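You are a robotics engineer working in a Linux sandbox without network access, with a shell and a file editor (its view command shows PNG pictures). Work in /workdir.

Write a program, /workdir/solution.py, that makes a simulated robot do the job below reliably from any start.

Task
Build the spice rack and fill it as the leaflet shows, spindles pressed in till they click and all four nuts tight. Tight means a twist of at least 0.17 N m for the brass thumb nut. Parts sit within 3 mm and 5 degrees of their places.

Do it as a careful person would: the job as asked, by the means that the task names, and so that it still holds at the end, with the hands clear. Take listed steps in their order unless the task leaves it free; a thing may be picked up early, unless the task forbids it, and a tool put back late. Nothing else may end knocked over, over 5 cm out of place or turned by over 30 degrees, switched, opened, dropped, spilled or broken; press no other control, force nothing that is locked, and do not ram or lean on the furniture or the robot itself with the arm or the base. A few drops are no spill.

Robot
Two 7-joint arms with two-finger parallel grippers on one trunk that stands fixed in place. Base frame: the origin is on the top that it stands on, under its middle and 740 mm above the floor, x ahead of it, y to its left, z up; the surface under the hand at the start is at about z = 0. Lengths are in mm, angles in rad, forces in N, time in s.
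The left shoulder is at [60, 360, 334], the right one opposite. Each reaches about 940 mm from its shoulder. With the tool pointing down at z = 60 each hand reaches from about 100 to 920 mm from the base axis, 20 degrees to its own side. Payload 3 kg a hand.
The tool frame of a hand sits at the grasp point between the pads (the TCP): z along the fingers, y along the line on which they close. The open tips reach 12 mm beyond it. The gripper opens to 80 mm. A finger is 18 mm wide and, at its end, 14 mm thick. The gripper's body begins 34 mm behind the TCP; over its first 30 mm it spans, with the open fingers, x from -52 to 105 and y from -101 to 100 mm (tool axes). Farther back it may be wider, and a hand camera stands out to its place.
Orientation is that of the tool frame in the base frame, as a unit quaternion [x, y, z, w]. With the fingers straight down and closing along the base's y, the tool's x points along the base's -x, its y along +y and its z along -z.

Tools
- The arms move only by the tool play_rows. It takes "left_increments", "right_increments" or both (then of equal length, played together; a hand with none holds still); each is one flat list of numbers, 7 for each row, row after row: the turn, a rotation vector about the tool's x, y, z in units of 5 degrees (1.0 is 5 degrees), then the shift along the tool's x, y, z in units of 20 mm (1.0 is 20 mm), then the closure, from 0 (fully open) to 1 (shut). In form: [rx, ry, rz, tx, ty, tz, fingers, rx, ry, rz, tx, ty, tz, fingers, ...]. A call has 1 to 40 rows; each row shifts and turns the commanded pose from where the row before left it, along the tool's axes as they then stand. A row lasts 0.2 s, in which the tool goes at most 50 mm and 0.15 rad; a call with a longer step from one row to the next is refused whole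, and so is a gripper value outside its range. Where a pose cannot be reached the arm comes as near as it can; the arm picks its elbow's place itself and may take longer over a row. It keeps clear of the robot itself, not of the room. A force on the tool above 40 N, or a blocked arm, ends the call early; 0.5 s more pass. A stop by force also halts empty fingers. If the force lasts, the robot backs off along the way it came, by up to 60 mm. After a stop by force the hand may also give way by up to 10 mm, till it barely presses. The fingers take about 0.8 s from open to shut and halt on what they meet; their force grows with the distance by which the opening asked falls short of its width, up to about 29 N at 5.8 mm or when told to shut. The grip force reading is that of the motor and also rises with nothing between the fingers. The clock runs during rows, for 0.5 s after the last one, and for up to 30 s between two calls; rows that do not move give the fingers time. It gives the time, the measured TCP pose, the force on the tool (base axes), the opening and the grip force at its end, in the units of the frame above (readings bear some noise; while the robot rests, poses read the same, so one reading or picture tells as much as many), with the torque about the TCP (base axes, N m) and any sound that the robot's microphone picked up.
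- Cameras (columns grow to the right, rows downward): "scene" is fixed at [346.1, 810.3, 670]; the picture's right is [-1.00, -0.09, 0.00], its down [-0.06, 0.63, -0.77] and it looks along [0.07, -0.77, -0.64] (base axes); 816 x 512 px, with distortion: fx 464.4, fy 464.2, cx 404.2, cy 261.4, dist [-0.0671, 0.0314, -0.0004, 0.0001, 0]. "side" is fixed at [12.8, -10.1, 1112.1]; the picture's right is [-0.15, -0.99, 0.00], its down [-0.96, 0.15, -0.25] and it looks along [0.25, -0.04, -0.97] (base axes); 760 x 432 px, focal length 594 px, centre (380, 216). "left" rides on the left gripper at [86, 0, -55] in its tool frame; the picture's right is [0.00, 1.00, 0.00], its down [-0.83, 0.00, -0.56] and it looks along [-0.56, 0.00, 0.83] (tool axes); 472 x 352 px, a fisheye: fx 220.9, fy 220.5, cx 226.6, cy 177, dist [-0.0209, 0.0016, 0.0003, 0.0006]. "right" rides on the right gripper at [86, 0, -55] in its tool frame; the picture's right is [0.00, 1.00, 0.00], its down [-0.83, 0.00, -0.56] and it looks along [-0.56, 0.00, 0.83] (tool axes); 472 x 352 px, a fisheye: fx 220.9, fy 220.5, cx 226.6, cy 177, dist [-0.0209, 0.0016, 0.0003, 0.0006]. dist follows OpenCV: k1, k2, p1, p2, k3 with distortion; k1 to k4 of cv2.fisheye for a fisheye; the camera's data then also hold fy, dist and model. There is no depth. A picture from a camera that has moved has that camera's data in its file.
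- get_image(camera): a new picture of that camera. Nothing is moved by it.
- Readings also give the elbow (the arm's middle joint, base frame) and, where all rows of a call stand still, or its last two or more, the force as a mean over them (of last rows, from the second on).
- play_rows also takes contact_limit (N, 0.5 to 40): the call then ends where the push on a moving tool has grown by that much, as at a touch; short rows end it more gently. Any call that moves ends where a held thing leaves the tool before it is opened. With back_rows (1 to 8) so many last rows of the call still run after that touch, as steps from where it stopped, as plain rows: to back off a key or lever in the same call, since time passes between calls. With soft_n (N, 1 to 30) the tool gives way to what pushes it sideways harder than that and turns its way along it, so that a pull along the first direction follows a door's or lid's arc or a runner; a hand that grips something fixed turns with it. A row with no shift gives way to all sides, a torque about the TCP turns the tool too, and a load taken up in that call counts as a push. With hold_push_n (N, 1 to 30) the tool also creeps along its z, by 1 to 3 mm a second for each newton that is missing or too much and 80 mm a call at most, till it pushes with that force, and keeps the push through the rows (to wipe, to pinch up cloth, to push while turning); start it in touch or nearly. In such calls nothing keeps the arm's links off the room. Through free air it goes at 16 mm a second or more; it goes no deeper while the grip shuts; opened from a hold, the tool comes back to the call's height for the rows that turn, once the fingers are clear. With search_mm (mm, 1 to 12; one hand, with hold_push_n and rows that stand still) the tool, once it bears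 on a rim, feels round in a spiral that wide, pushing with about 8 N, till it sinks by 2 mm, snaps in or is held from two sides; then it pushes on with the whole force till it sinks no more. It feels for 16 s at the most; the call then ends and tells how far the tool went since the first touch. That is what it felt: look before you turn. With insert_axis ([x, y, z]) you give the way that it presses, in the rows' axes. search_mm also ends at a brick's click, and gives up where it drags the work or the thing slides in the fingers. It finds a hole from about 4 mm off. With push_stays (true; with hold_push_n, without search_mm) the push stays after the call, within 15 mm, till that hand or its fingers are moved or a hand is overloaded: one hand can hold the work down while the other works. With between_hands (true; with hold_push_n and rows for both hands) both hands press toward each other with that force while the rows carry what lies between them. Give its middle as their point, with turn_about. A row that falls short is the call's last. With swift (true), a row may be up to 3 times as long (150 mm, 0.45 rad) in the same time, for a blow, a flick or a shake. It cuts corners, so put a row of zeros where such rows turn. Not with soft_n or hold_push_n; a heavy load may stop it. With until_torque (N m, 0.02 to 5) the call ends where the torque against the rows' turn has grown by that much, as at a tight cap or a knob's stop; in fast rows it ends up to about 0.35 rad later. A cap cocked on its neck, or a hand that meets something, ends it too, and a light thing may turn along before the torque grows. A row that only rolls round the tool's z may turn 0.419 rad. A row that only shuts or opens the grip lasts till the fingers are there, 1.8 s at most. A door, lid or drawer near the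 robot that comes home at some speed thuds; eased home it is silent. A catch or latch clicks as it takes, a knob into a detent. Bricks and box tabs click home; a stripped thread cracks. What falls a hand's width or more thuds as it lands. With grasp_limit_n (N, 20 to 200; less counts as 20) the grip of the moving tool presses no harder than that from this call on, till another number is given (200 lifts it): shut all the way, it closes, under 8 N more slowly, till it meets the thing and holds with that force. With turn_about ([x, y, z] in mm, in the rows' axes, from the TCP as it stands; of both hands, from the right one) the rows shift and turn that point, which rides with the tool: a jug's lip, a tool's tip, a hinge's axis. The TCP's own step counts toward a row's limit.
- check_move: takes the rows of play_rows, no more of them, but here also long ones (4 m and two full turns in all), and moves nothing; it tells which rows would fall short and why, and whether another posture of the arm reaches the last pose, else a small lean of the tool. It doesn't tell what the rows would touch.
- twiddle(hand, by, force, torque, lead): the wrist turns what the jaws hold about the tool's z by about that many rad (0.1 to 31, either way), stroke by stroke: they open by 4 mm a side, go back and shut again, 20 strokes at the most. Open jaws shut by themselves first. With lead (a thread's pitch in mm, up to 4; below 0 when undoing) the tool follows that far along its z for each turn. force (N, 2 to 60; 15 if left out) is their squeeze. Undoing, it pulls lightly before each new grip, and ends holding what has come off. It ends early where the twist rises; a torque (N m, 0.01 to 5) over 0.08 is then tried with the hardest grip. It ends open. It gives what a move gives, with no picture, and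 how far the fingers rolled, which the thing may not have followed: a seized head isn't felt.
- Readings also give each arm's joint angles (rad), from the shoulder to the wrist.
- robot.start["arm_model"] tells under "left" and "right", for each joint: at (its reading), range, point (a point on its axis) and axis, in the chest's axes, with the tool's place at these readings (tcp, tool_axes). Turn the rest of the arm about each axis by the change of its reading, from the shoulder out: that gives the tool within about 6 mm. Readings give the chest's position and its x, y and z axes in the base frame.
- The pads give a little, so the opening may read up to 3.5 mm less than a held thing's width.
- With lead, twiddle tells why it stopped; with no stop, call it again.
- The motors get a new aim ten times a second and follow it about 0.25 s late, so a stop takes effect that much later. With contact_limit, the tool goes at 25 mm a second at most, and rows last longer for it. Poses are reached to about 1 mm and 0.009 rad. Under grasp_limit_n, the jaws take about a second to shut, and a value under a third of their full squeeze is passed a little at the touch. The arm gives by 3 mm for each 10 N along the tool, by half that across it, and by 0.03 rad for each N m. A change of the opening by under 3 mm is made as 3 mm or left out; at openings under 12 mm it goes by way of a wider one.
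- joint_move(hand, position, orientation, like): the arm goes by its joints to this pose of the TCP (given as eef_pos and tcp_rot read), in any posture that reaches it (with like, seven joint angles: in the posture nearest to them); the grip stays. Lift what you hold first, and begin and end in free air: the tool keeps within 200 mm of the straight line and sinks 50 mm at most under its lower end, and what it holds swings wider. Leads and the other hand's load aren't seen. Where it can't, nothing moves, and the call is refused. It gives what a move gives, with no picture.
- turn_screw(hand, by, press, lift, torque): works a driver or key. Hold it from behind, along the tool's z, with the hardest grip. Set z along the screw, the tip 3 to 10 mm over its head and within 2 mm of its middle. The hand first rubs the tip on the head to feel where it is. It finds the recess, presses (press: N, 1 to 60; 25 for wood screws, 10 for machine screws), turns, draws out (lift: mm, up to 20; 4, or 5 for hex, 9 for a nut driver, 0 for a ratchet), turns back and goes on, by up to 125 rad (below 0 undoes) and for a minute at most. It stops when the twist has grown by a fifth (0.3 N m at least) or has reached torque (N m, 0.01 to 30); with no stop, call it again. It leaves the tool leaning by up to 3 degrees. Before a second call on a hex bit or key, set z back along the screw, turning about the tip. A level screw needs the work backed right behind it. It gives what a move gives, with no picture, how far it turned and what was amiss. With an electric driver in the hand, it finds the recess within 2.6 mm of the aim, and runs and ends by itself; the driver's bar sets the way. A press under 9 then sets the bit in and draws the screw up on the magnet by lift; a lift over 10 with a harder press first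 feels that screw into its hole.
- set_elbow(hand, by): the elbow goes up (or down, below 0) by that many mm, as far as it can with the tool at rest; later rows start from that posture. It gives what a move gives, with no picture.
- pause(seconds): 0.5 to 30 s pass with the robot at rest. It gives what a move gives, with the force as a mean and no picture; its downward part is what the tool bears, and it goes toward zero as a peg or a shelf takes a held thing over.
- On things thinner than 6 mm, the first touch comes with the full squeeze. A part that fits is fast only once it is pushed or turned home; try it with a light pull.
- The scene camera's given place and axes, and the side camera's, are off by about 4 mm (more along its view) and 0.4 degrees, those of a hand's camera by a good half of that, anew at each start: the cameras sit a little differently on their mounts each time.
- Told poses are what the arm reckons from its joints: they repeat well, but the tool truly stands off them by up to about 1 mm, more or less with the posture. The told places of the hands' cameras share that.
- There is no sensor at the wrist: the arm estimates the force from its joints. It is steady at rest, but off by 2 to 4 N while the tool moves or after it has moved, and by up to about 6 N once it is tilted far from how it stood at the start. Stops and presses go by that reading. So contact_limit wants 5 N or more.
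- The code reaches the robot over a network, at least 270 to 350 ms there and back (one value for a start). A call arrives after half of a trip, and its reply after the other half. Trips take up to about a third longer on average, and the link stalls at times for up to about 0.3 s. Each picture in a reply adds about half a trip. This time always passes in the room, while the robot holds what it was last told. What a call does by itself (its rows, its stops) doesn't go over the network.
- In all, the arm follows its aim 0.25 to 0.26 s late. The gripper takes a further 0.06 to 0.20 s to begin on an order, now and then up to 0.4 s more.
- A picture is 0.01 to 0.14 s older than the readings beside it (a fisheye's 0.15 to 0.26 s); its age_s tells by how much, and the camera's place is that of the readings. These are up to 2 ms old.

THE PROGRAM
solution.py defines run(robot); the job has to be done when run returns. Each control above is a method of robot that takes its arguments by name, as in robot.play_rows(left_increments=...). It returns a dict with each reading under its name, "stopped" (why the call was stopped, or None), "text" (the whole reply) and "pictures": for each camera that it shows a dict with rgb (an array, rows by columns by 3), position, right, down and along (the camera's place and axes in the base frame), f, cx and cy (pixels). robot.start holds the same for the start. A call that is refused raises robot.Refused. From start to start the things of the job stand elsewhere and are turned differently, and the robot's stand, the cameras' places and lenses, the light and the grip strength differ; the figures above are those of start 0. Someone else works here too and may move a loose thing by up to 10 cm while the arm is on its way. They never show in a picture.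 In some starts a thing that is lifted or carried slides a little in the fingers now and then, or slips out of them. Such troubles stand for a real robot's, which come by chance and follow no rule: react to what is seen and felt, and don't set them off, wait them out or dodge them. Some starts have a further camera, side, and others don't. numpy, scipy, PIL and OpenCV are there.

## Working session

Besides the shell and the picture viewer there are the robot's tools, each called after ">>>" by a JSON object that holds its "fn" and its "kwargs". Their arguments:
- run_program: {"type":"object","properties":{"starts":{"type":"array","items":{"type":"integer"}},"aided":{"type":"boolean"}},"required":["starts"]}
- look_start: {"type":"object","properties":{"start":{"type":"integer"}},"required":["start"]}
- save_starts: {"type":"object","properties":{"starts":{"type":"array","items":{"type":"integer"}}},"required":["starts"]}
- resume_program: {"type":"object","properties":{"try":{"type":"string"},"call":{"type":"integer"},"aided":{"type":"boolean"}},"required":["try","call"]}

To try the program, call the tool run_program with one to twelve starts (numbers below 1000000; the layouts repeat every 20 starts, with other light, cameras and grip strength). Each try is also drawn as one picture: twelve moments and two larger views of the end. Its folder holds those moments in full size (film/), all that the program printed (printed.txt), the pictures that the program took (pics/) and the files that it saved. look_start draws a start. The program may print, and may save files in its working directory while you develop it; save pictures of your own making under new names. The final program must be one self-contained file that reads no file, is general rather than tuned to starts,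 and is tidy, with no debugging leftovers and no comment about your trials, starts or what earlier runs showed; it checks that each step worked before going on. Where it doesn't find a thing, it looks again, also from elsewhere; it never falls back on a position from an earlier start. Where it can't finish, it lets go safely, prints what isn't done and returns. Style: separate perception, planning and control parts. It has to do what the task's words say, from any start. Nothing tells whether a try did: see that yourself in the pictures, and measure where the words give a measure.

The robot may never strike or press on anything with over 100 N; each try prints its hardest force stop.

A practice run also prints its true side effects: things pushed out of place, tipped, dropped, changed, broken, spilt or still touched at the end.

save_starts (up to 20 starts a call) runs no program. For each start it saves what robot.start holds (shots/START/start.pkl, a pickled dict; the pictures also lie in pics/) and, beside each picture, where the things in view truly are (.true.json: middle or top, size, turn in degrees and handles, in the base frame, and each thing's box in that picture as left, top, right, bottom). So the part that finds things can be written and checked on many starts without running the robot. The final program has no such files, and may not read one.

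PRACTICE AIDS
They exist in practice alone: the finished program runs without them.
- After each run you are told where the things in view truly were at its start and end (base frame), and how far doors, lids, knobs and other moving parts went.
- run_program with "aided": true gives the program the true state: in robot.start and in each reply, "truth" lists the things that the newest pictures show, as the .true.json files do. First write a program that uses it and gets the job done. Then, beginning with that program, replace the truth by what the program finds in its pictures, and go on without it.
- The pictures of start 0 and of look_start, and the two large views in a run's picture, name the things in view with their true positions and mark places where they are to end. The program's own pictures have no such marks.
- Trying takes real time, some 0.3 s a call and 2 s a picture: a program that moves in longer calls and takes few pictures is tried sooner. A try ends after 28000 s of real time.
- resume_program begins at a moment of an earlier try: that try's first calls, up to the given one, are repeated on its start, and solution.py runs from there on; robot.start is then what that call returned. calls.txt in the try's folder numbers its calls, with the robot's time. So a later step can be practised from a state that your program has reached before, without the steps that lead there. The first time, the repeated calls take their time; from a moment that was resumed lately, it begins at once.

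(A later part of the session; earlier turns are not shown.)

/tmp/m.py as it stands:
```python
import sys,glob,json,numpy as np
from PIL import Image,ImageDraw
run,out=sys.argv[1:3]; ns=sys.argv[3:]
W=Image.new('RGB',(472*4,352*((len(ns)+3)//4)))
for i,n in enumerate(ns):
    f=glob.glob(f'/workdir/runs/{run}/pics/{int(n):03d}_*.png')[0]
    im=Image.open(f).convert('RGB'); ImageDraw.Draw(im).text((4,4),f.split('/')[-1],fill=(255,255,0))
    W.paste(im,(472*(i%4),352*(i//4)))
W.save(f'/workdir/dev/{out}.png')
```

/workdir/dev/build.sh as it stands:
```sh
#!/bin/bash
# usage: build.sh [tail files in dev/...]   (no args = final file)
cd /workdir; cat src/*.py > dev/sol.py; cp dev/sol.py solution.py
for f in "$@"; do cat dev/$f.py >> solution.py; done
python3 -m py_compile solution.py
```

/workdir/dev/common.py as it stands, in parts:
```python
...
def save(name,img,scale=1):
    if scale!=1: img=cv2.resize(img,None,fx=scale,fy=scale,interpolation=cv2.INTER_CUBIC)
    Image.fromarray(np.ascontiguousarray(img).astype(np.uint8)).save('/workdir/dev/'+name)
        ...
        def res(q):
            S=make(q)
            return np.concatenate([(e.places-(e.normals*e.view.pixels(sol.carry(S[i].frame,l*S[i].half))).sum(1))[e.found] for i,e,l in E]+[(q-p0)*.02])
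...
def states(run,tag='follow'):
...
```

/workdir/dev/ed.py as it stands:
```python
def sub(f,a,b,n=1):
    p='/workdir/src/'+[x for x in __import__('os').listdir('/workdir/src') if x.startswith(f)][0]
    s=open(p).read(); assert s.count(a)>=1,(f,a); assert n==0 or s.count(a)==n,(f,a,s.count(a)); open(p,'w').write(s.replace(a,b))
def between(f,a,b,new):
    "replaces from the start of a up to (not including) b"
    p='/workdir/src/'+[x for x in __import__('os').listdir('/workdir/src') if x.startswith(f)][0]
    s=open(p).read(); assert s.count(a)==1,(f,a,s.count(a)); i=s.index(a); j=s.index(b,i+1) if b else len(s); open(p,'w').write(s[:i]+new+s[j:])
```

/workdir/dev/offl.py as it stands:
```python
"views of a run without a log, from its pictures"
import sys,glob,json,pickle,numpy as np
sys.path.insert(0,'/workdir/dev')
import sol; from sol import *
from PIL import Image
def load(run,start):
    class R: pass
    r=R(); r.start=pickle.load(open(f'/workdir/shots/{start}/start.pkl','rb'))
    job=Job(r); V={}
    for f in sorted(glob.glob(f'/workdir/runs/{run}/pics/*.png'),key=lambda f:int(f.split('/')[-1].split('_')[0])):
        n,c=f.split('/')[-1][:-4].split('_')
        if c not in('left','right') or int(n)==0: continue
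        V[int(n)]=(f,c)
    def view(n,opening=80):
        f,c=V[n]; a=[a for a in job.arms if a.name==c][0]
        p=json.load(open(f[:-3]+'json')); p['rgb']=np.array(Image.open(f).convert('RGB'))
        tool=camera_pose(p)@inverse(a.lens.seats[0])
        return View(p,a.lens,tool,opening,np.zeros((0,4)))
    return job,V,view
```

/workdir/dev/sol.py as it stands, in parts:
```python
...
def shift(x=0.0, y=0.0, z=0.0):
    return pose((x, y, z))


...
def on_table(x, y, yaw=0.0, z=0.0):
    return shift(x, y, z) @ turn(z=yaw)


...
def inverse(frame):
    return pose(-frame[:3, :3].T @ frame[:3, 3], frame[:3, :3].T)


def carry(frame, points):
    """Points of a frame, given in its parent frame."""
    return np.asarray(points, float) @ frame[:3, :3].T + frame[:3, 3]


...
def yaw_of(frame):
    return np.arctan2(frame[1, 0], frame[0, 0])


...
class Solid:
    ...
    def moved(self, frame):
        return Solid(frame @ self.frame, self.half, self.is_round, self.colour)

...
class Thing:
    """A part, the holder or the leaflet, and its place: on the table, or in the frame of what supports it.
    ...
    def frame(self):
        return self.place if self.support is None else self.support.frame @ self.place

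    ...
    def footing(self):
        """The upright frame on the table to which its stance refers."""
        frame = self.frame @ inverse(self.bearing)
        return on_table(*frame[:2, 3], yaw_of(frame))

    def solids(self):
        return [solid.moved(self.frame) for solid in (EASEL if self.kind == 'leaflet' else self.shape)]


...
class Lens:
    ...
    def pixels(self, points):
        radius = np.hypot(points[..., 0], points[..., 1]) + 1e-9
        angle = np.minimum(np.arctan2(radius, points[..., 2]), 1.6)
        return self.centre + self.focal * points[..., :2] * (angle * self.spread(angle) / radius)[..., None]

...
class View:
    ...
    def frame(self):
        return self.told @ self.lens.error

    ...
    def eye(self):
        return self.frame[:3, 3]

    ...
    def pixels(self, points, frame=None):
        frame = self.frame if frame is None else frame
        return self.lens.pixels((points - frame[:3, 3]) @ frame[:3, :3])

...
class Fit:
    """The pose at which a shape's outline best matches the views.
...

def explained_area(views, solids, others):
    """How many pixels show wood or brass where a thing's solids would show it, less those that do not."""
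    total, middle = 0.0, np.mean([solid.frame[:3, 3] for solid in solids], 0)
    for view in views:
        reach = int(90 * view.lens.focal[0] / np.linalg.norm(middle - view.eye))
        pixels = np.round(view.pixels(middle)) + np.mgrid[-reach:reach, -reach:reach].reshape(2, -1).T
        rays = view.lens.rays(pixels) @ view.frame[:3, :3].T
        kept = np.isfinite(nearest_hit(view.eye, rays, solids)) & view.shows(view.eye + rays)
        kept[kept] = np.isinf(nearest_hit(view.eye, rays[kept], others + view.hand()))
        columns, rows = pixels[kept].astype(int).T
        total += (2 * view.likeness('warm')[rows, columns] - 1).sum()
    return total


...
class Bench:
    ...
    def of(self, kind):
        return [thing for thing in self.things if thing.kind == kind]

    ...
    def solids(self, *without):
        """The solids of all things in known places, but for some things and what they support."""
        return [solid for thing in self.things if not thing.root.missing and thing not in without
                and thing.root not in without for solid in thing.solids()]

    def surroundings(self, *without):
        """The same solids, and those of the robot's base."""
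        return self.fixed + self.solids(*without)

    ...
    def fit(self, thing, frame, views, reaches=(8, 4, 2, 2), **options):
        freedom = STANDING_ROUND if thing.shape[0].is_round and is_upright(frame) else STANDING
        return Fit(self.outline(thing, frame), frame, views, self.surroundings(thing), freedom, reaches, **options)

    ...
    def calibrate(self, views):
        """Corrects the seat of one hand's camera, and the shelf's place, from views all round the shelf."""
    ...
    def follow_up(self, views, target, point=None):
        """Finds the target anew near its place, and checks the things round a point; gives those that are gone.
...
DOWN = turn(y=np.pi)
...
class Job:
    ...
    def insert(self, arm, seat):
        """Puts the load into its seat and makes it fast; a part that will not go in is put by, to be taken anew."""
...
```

View /workdir/dev/o.png

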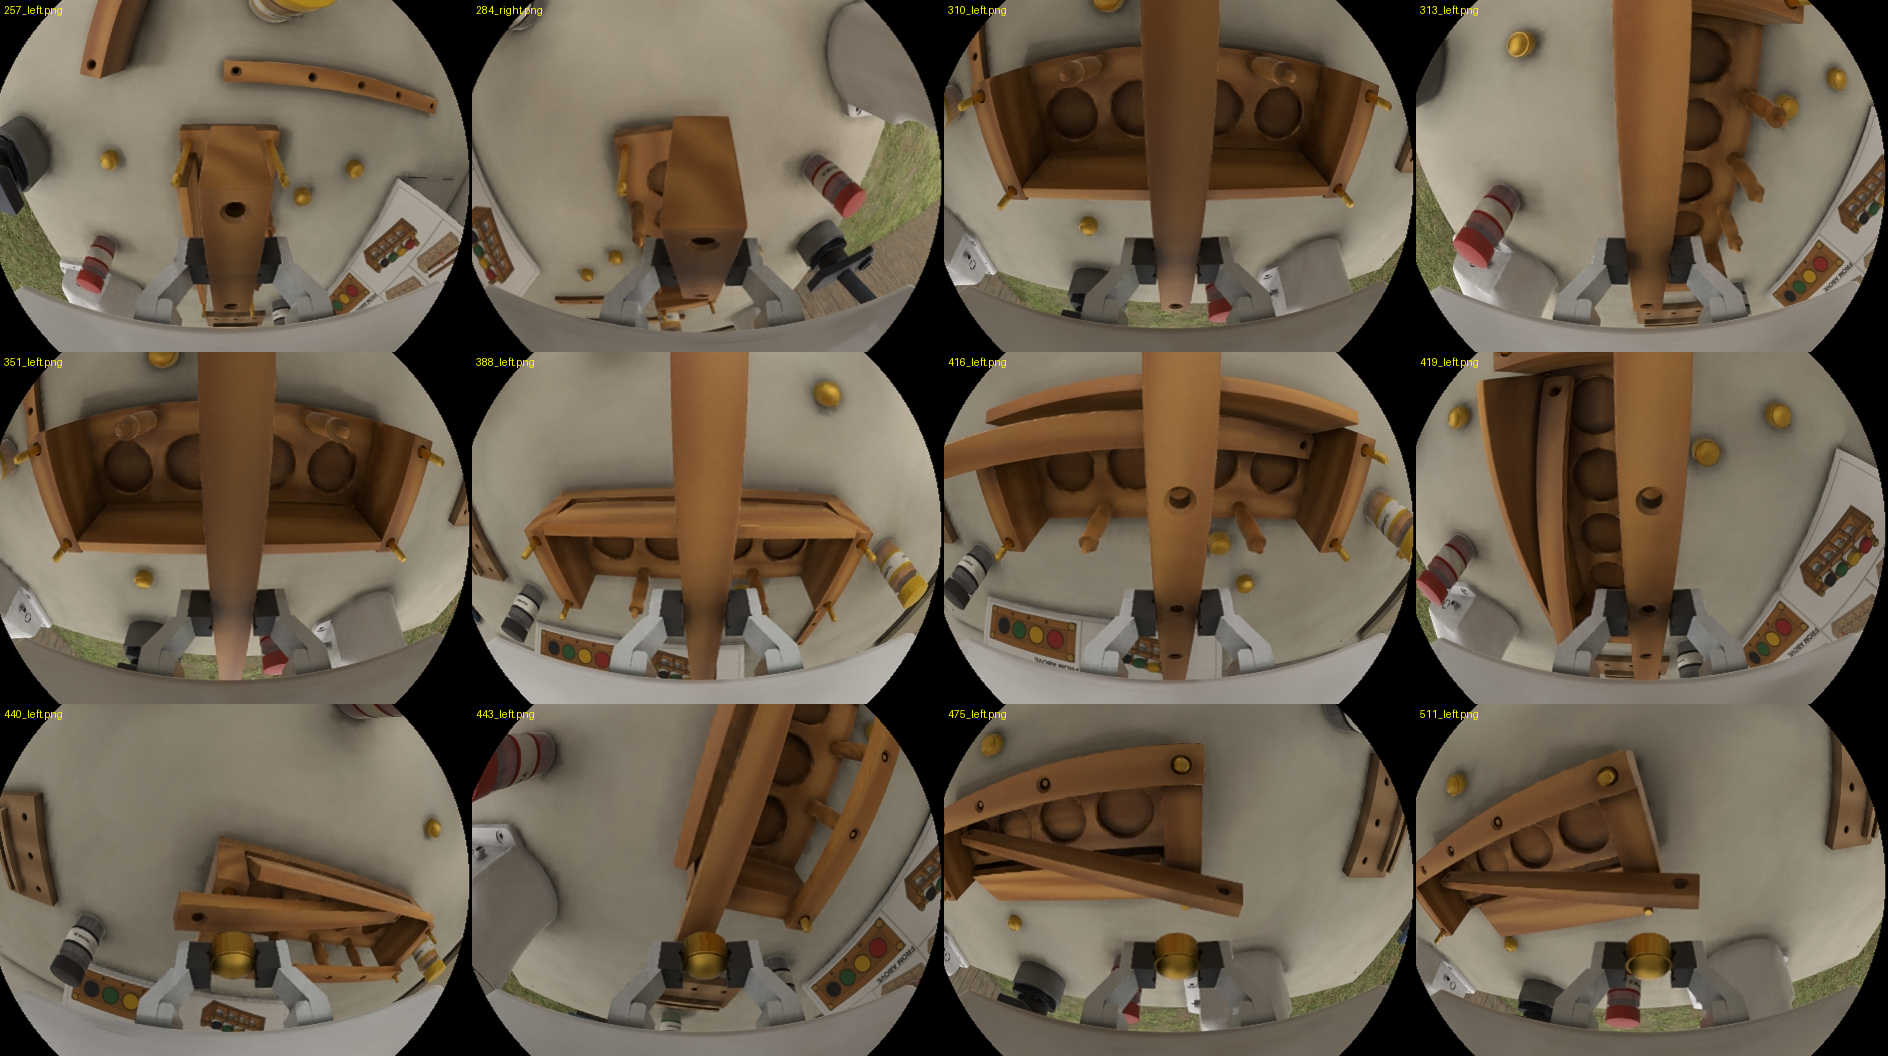

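View /workdir/dev/o2.png

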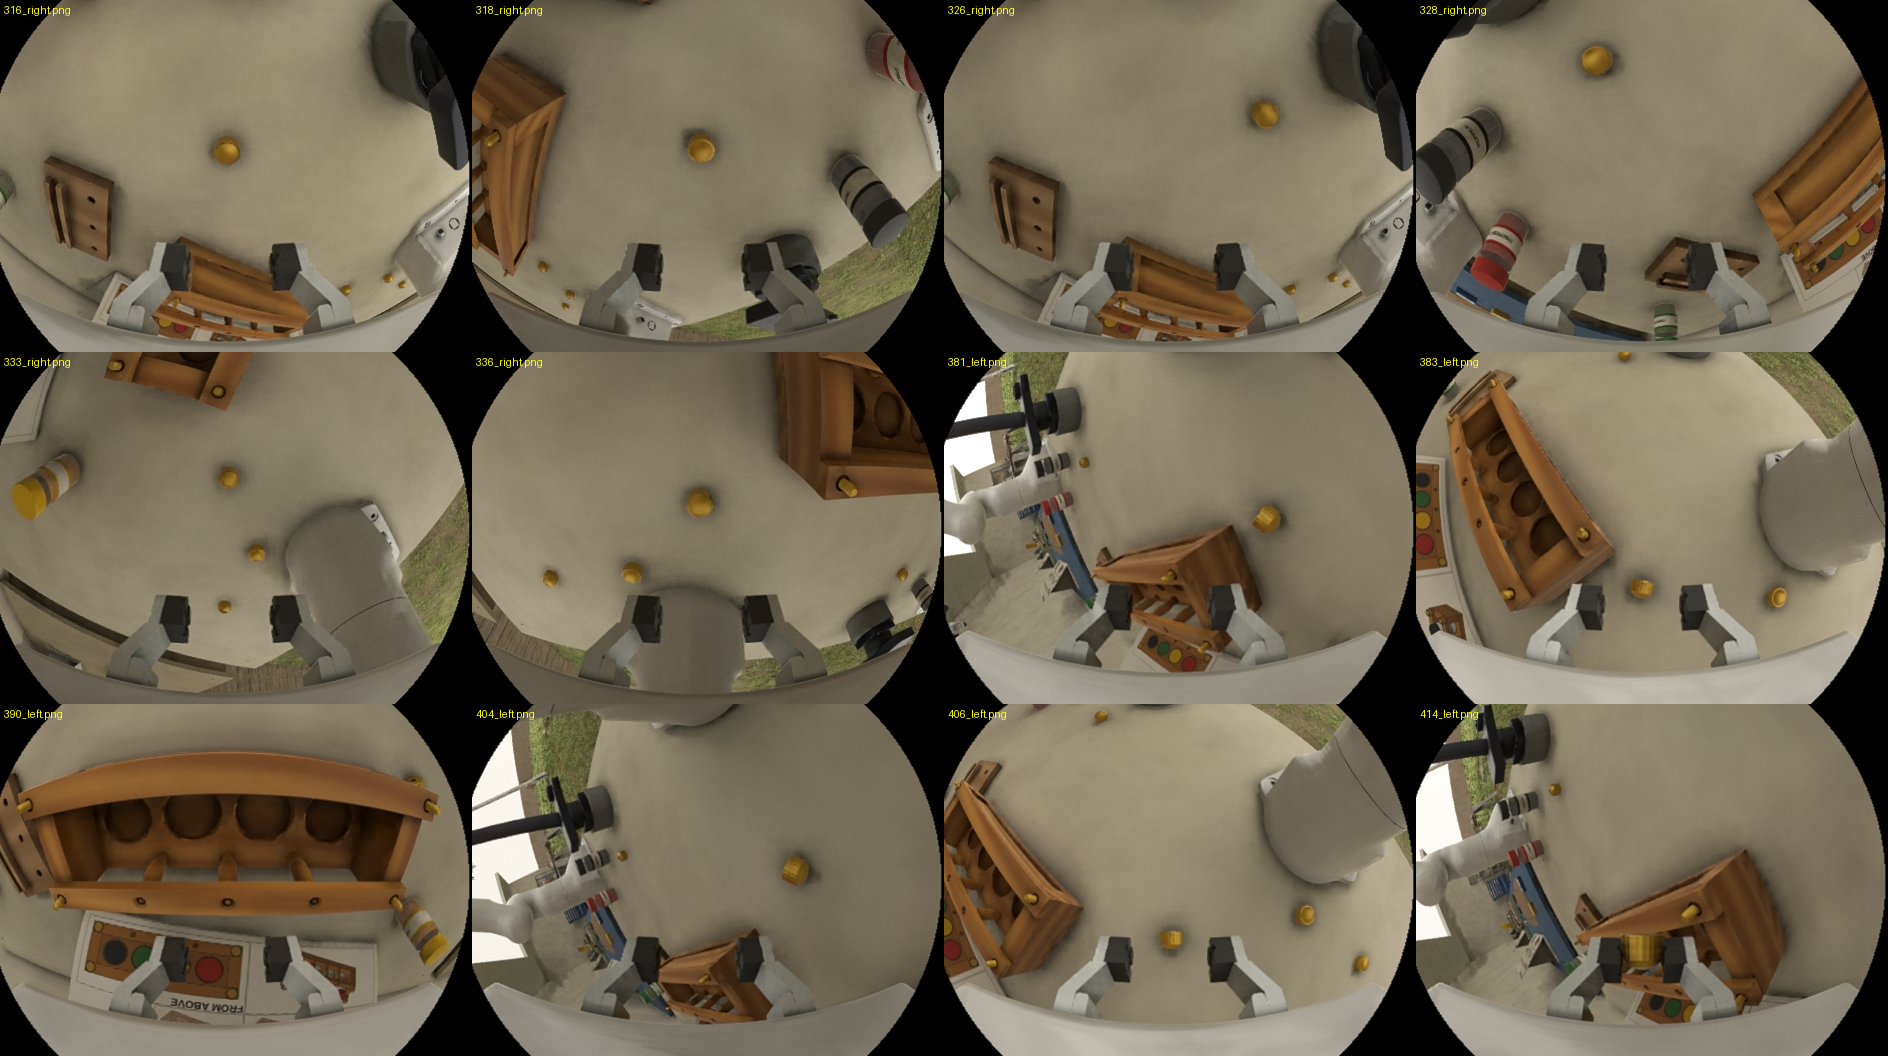

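```bash
cd /workdir; sed -n '283,385p' runs/058_start257/calls.txt | awk '{printf "%s:%s:%s ",$1,$2,substr($4,1,5)}'; echo; cat > /tmp/b2.py <<'EOF'
import sys; sys.path.insert(0,'/workdir/dev')
from offl import *
from PIL import ImageDraw
sol.note=lambda t,l=0: print('   ',t)
job,V,view=load('058_start257',257); B=job.bench
B.shelf.place,B.shelf.missing=on_table(364,-205,np.radians(19)),False
B.calibrate([view(n) for n in (53,56,58,61)])
B.calibrate([view(n) for n in (36,39,41,44)])
B.things=[B.shelf]
B.shelf.place=on_table(301,-100,np.radians(91))
for s in job.seats[:6]: B.things.append(Thing(s.kind,s.place,B.shelf))
W=Image.new('RGB',(944*2,704*2)); k=0
for pair in ((310,313),(351,354),(388,391)):
    vs=[view(n,19) for n in pair]
    rail=Thing('grooved rail',inverse(DOWN@shift(z=-5)))
    rail.place=inverse(shift(z=13)@DOWN)
    for v in vs: v.load=[s.moved(rail.place) for s in rail.shape]
    f=B.fit(B.shelf,B.shelf.frame,vs,(10,6,3,2,2)); B.shelf.place=f.frame
    print(pair,np.round(f.frame[:2,3],1),'%.1f'%np.degrees(yaw_of(f.frame)),f.share, 'tool in shelf',np.round((inverse(f.frame)@vs[1].tool)[:3,3],1), np.round((inverse(f.frame)@vs[1].tool)[:3,0],3))
    g=Fit(rail.shape,rail.place,vs,B.surroundings(),(8,2,8,0.5,10,3),(14,10,8,4,4,2,2),np.eye(4),in_hand=True); print('  rail',np.round(g.values[:6],1),g.share)
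    for v in (vs if pair[0]==388 else vs[:1]):
        im=Image.fromarray(v.rgb).resize((944,704),Image.BICUBIC); d=ImageDraw.Draw(im)
        for y in (33.5,42.5):
            p=v.pixels(carry(B.shelf.frame,[(x,y,72) for x in np.linspace(-113,113,24)]))*2+0.5
            for q in p: d.ellipse((*(q-1),*(q+1)),fill=(0,255,255))
        for q in v.pixels(carry(B.shelf.frame,[(x,y,89) for x in (-127,127) for y in (-38,38)]))*2+.5: d.ellipse((*(q-2),*(q+2)),fill=(255,0,255))
        W.paste(im,(944*(k%2),704*(k//2))); k+=1
W.save('/workdir/dev/o.png')
EOF
OMP_NUM_THREADS=1 python3 /tmp/b2.py
```

```text
283:609.1:play_ 284:613.9:play_ 285:616.2:play_ 286:617.4:play_ 287:619.6:play_ 288:621.0:play_ 289:624.2:joint 290:624.5:get_i 291:627.9:joint 292:628.2:get_i 293:632.4:joint 294:632.8:get_i 295:636.1:joint 296:636.5:get_i 297:638.6:play_ 298:643.7:play_ 299:645.1:play_ 300:646.8:play_ 301:648.6:play_ 302:651.5:joint 303:653.4:joint 304:653.8:get_i 305:656.1:joint 306:658.3:joint 307:658.6:get_i 308:661.4:play_ 309:662.6:play_ 310:664.8:play_ 311:666.3:play_ 312:683.5:play_ 313:685.0:play_ 314:686.2:play_ 315:691.4:joint 316:696.4:joint 317:696.8:get_i 318:699.1:joint 319:701.3:joint 320:701.6:get_i 321:703.1:play_ 322:707.9:play_ 323:710.1:play_ 324:711.4:play_ 325:713.5:play_ 326:714.8:play_ 327:718.0:joint 328:718.4:get_i 329:721.7:joint 330:722.1:get_i 331:724.3:play_ 332:729.5:play_ 333:730.9:play_ 334:732.6:play_ 335:734.4:play_ 336:736.7:joint 337:738.8:joint 338:740.3:joint 339:740.6:get_i 340:742.4:joint 341:745.2:joint 342:745.5:get_i 343:748.4:play_ 344:749.6:play_ 345:751.3:play_ 346:752.8:play_ 347:759.4:play_ 348:761.0:play_ 349:773.6:play_ 350:774.9:play_ 351:776.9:play_ 352:778.2:play_ 353:779.5:joint 354:782.3:joint 355:782.6:get_i 356:786.0:joint 357:786.3:get_i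 358:788.5:play_ 359:793.7:play_ 360:795.1:play_ 361:796.8:play_ 362:798.6:play_ 363:801.0:joint 364:802.5:joint 365:802.8:get_i 366:806.1:joint 367:808.2:joint 368:808.5:get_i 369:812.2:play_ 370:813.4:play_ 371:816.4:play_ 372:817.7:play_ 373:818.9:play_ 374:821.8:joint 375:823.7:joint 376:824.9:play_ 377:826.8:joint 378:827.1:get_i 379:830.5:joint 380:830.8:get_i 381:835.7:play_ 382:840.9:play_ 383:842.3:play_ 384:844.0:play_ 385:845.9:play_ 
    calibrated [-2.  -1.5 -1.5 -0.5 -0.1 -0.  -0.3] 0.95
    calibrated [-1.  -0.5  1.3 -0.4 -0.2 -0.1 -0.3] 0.96
(310, 313) [ 305.8 -105.2] 94.4 0.8208092485549133 tool in shelf [  2.6  40.  121.2] [ 1.    -0.011  0.   ]
  rail [ 0.1  0.6  1.1 -0.  -0.3 -0.6] 0.6744186046511628
(351, 354) [ 306.5 -105.4] 93.9 0.8065693430656934 tool in shelf [  1.3  38.4 121.5] [-1.    -0.013  0.003]
  rail [ 0.   0.7  1.4 -0.  -0.8 -0.4] 0.8292682926829268
(388, 391) [ 306.6 -106.4] 93.4 0.8898756660746003 tool in shelf [  1.2  38.  122.1] [1.    0.007 0.004]
  rail [ 0.   0.5  0.9 -0.  -1.2 -0.1] 0.8666666666666667
```

View /workdir/dev/o.png

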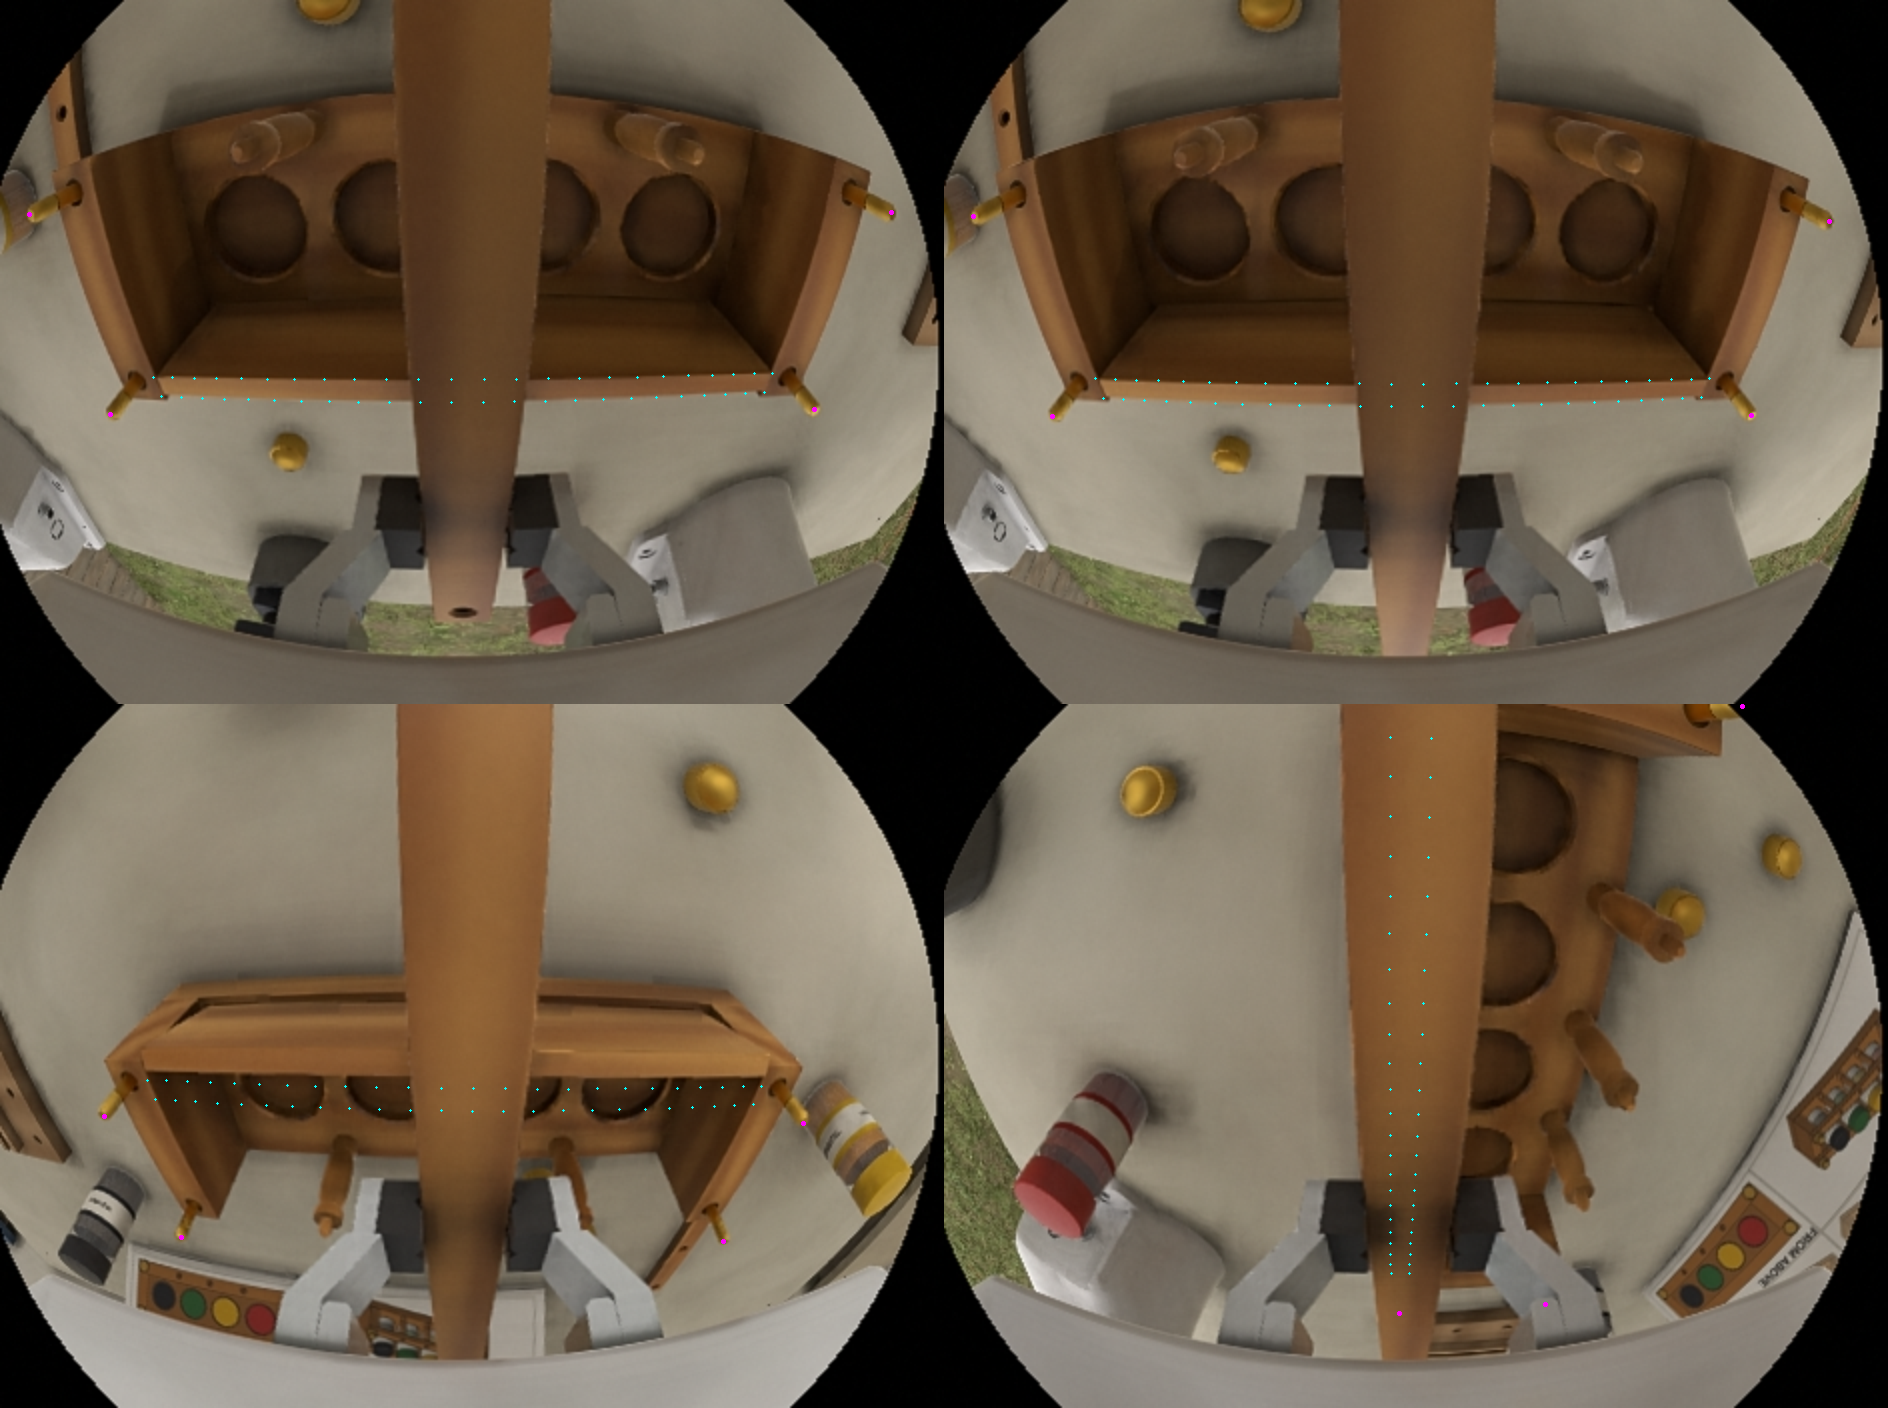

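```bash
cd /workdir; python3 /tmp/m.py 058_start257 o 299 302 324 328 336 338 340 342 365 368 376 379; cat > /tmp/b3.py <<'EOF'
import sys; sys.path.insert(0,'/workdir/dev')
from offl import *
sol.note=lambda t,l=0: print('   ',t)
job,V,view=load('058_start257',257); B=job.bench
B.shelf.place,B.shelf.missing=on_table(364,-205,np.radians(19)),False
B.calibrate([view(n) for n in (53,56,58,61)])
rail=B.of('grooved rail')[0]; o=B.of('bored rail')[0]; o.place,o.missing=on_table(421,97,np.radians(4)),False
j=B.of('yellow jar')[0]; j.place,j.missing=on_table(321,160),False
n=B.of('nut')[0]; n.place,n.missing=on_table(395,331),False
for pair in ((336,338),(340,342),(376,379)):
    vs=[view(n,45) for n in pair]
    t=vs[1].tool; print(pair,np.round(t[:3,3]),np.degrees(yaw_of(t)))
    rail.place,rail.missing,rail.fallen=on_table(*t[:2,3],yaw_of(t)),False,True
    B.follow_up(vs,rail); print(' ->',rail.stance,np.round(rail.frame[:2,3]),np.degrees(yaw_of(rail.footing)))
EOF
OMP_NUM_THREADS=1 python3 /tmp/b3.py
```

```text
    calibrated [-2.  -1.5 -1.5 -0.5 -0.1 -0.  -0.3] 0.95
(336, 338) [480. 220. 121.] -15.006384322654073
      spot grooved rail 0 0.95 0.94 [413. 237.]
      spot grooved rail 0 0.84 0.76 [399. 241.]
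      spot grooved rail 0 0.83 0.73 [429. 233.]
      spot grooved rail 0 0.52 0.66 [481. 219.]
      areas [(0, -14, 6100), (0, -14, 5371), (0, -14, 6763)]
 -> 0 [429. 233.] -14.809195490357732
(340, 342) [428. 232. 121.] -15.096278691416348
      spot grooved rail 0 0.97 0.92 [413. 237.]
      spot grooved rail 0 0.87 0.77 [400. 240.]
      spot grooved rail 0 0.86 0.75 [431. 232.]
      spot grooved rail 0 0.91 0.77 [425. 233.]
      areas [(0, -14, 8008), (0, -14, 7367), (0, -14, 8663), (0, -14, 8489)]
 -> 0 [431. 232.] -14.77853057251701
(376, 379) [480. 220. 121.] 165.05119396111377
      spot grooved rail 0 0.99 0.81 [497. 217.]
      spot grooved rail 0 0.89 0.67 [487. 219.]
      spot grooved rail 0 0.86 0.65 [510. 213.]
      spot grooved rail 0 0.89 0.67 [483. 220.]
      areas [(0, 165, 8409), (0, 165, 8704), (0, 165, 7902), (0, 165, 8823)]
 -> 0 [483. 220.] 165.02365129885501
```

View /workdir/dev/o.png

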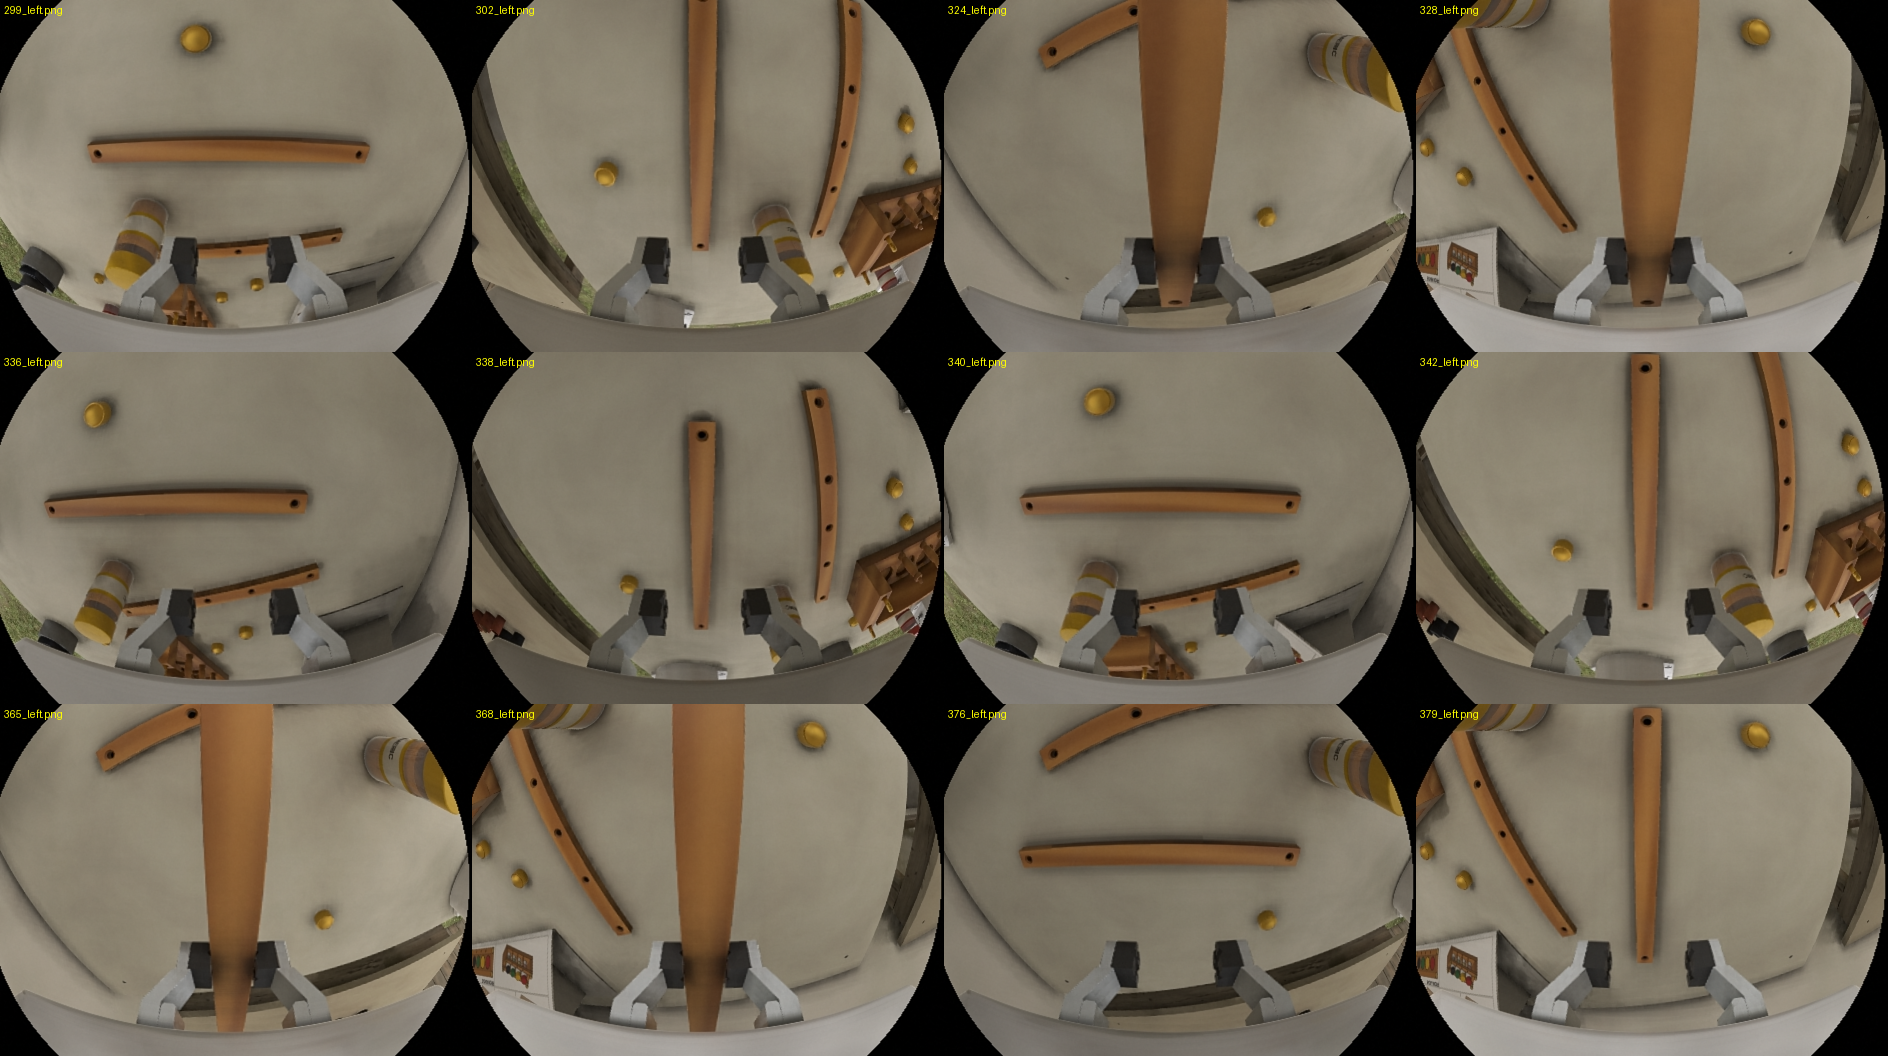

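```bash
cd /workdir; cp dev/sol.py /tmp/sol_old.py; cat > /tmp/e3.py <<'EOF'
import sys; sys.path.insert(0,'/workdir/dev')
from ed import *
sub('c2', '''    total, middle = 0.0, np.mean([solid.frame[:3, 3] for solid in solids], 0)
    for view in views:
        reach = int(90 * view.lens.focal[0] / np.linalg.norm(middle - view.eye))
''', '''    total, middle = 0.0, np.mean([solid.frame[:3, 3] for solid in solids], 0)
    window = max(90, 1.6 * solids[0].half.max())
    for view in views:
        reach = int(window * view.lens.focal[0] / np.linalg.norm(middle - view.eye))
''')
EOF
python3 /tmp/e3.py; dev/build.sh >/dev/null; cp bak/final_057.py solution.py; time OMP_NUM_THREADS=1 python3 /tmp/b3.py | grep -v spot
RUNS=$(grep -l "areas" runs/0[3-5]*/notes.txt | xargs grep -lE "(rail|back board) (slipped|did not go|stood)" | xargs -n1 dirname | xargs -n1 basename | grep -v "^04[0-4]\|^04[789]\|^05[145]"); echo $RUNS; cat > /tmp/r2.py <<'EOF'
import sys; sys.path.insert(0,'/workdir/dev')
import sol, inspect
from common import *
from multiprocessing import Pool
sol.LEVEL=0
new=sol.explained_area
ns=dict(vars(sol)); exec(inspect.getsource(new).replace('max(90, 1.6 * solids[0].half.max())','90'),ns); old=ns['explained_area']
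def one(run):
    out=[]
    try:
      for call,B,vs,t,A in states(run):
        if t is None or not ('rail' in t.kind or t.kind=='back board') or not t.fallen or t.support: continue
        p=t.place.copy(); res=[]
        for f in (old,new):
            sol.explained_area=f; t.place,t.fallen,t.missing=p.copy(),True,False
            B.follow_up(vs,t); res.append((t.stance,t.footing[:2,3].copy(),B.fit(t,t.frame,vs,(2,)).share))
        out.append(f'{run}@{call} {t.kind}: stance {res[0][0]}>{res[1][0]} differ {np.linalg.norm(res[0][1]-res[1][1]):.1f} share {res[0][2]:.2f}>{res[1][2]:.2f}')
    except Exception as e: out.append(f'{run} {e!r}')
    return out
for r in Pool(2).map(one,sys.argv[1:],1):
    if r: print('\n'.join(r))
EOF
OMP_NUM_THREADS=1 timeout 200 python3 /tmp/r2.py $RUNS
```

```text
    calibrated [-2.  -1.5 -1.5 -0.5 -0.1 -0.  -0.3] 0.95
(336, 338) [480. 220. 121.] -15.006384322654073
      areas [(0, -14, 8693), (0, -14, 7797), (0, -14, 7722)]
 -> 0 [413. 237.] -14.789537295682155
(340, 342) [428. 232. 121.] -15.096278691416348
      areas [(0, -14, 10898), (0, -14, 9937), (0, -14, 10424), (0, -14, 10597)]
 -> 0 [413. 237.] -14.800557735705489
(376, 379) [480. 220. 121.] 165.05119396111377
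      areas [(0, 165, 11419), (0, 165, 11052), (0, 165, 10569), (0, 165, 10922)]
 -> 0 [497. 217.] 165.02284498968027
053_start225
053_start225@194 back board: stance 0>0 differ 10.4 share 0.75>0.99
053_start225@236 back board: stance 0>0 differ 0.0 share 0.96>0.96
053_start225@313 back board: stance 0>0 differ 25.8 share 0.51>0.84
053_start225@317 back board: stance 0>0 differ 25.6 share 0.51>0.84
real	0m4.667s
user	0m4.261s
sys	0m0.384s
```

```bash
cd /workdir; RUNS=""; for f in runs/0{2[789],3[0-9],4[56],50,53}*/notes.txt; do [ -f $f ] || continue; a=$(grep -c "rail by" $f); b=$(grep -c "back board by" $f); if grep -q "areas" $f && { [ $a -gt 2 ] || [ $b -gt 1 ]; }; then RUNS="$RUNS $(basename $(dirname $f))"; fi; done; echo $RUNS; OMP_NUM_THREADS=1 timeout 240 python3 /tmp/r2.py $RUNS
```

```text
028_start56 028_start58 029_start83 030_start98 033_start105 033_start107 033_start112 033_start121 036_start143 039_start157 039_start158 039_start160 039_start163 046_start184 046_start185 046_start203 050_start206 050_start209 050_start212 050_start214 053_start225 053_start226 053_start230 053_start234
028_start56@165 back board: stance 2>2 differ 0.0 share 0.84>0.84
028_start56@251 back board: stance 2>2 differ 0.0 share 0.84>0.84
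028_start58@139 back board: stance 2>2 differ 0.0 share 0.36>0.36
028_start58@148 back board: stance 2>2 differ 0.0 share 0.36>0.36
028_start58@157 back board: stance 2>2 differ 0.5 share 0.39>0.38
028_start58@170 back board: stance 2>2 differ 1.1 share 0.50>0.51
028_start58@182 back board: stance 2>2 differ 3.9 share 0.53>0.52
028_start58@194 back board: stance 2>2 differ 5.3 share 0.39>0.46
028_start58@203 back board: stance 2>2 differ 2.2 share 0.44>0.44
028_start58@209 back board: stance 2>2 differ 25.0 share 0.44>0.54
050_start209@198 back board: stance 2>2 differ 23.1 share 0.40>0.52
050_start209@202 back board: stance 2>2 differ 24.6 share 0.40>0.53
050_start209@214 back board: stance 0>0 differ 0.1 share 0.95>0.95
053_start225@194 back board: stance 0>0 differ 10.4 share 0.75>0.99
053_start225@236 back board: stance 0>0 differ 0.0 share 0.96>0.96
053_start225@313 back board: stance 0>0 differ 25.8 share 0.51>0.84
053_start225@317 back board: stance 0>0 differ 25.6 share 0.51>0.84
```

```bash
cd /workdir; python3 dev/final.py; cp -r src bak/src_059; cp solution.py bak/final_059.py; diff solution.py bak/final_057.py
```

```text
unused def run
undefined set()
2763 lines; over 130: [] ; over 120: 0
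742d741
<     window = max(90, 1.6 * solids[0].half.max())
744c743
<         reach = int(window * view.lens.focal[0] / np.linalg.norm(middle - view.eye))
---
>         reach = int(90 * view.lens.focal[0] / np.linalg.norm(middle - view.eye))
```

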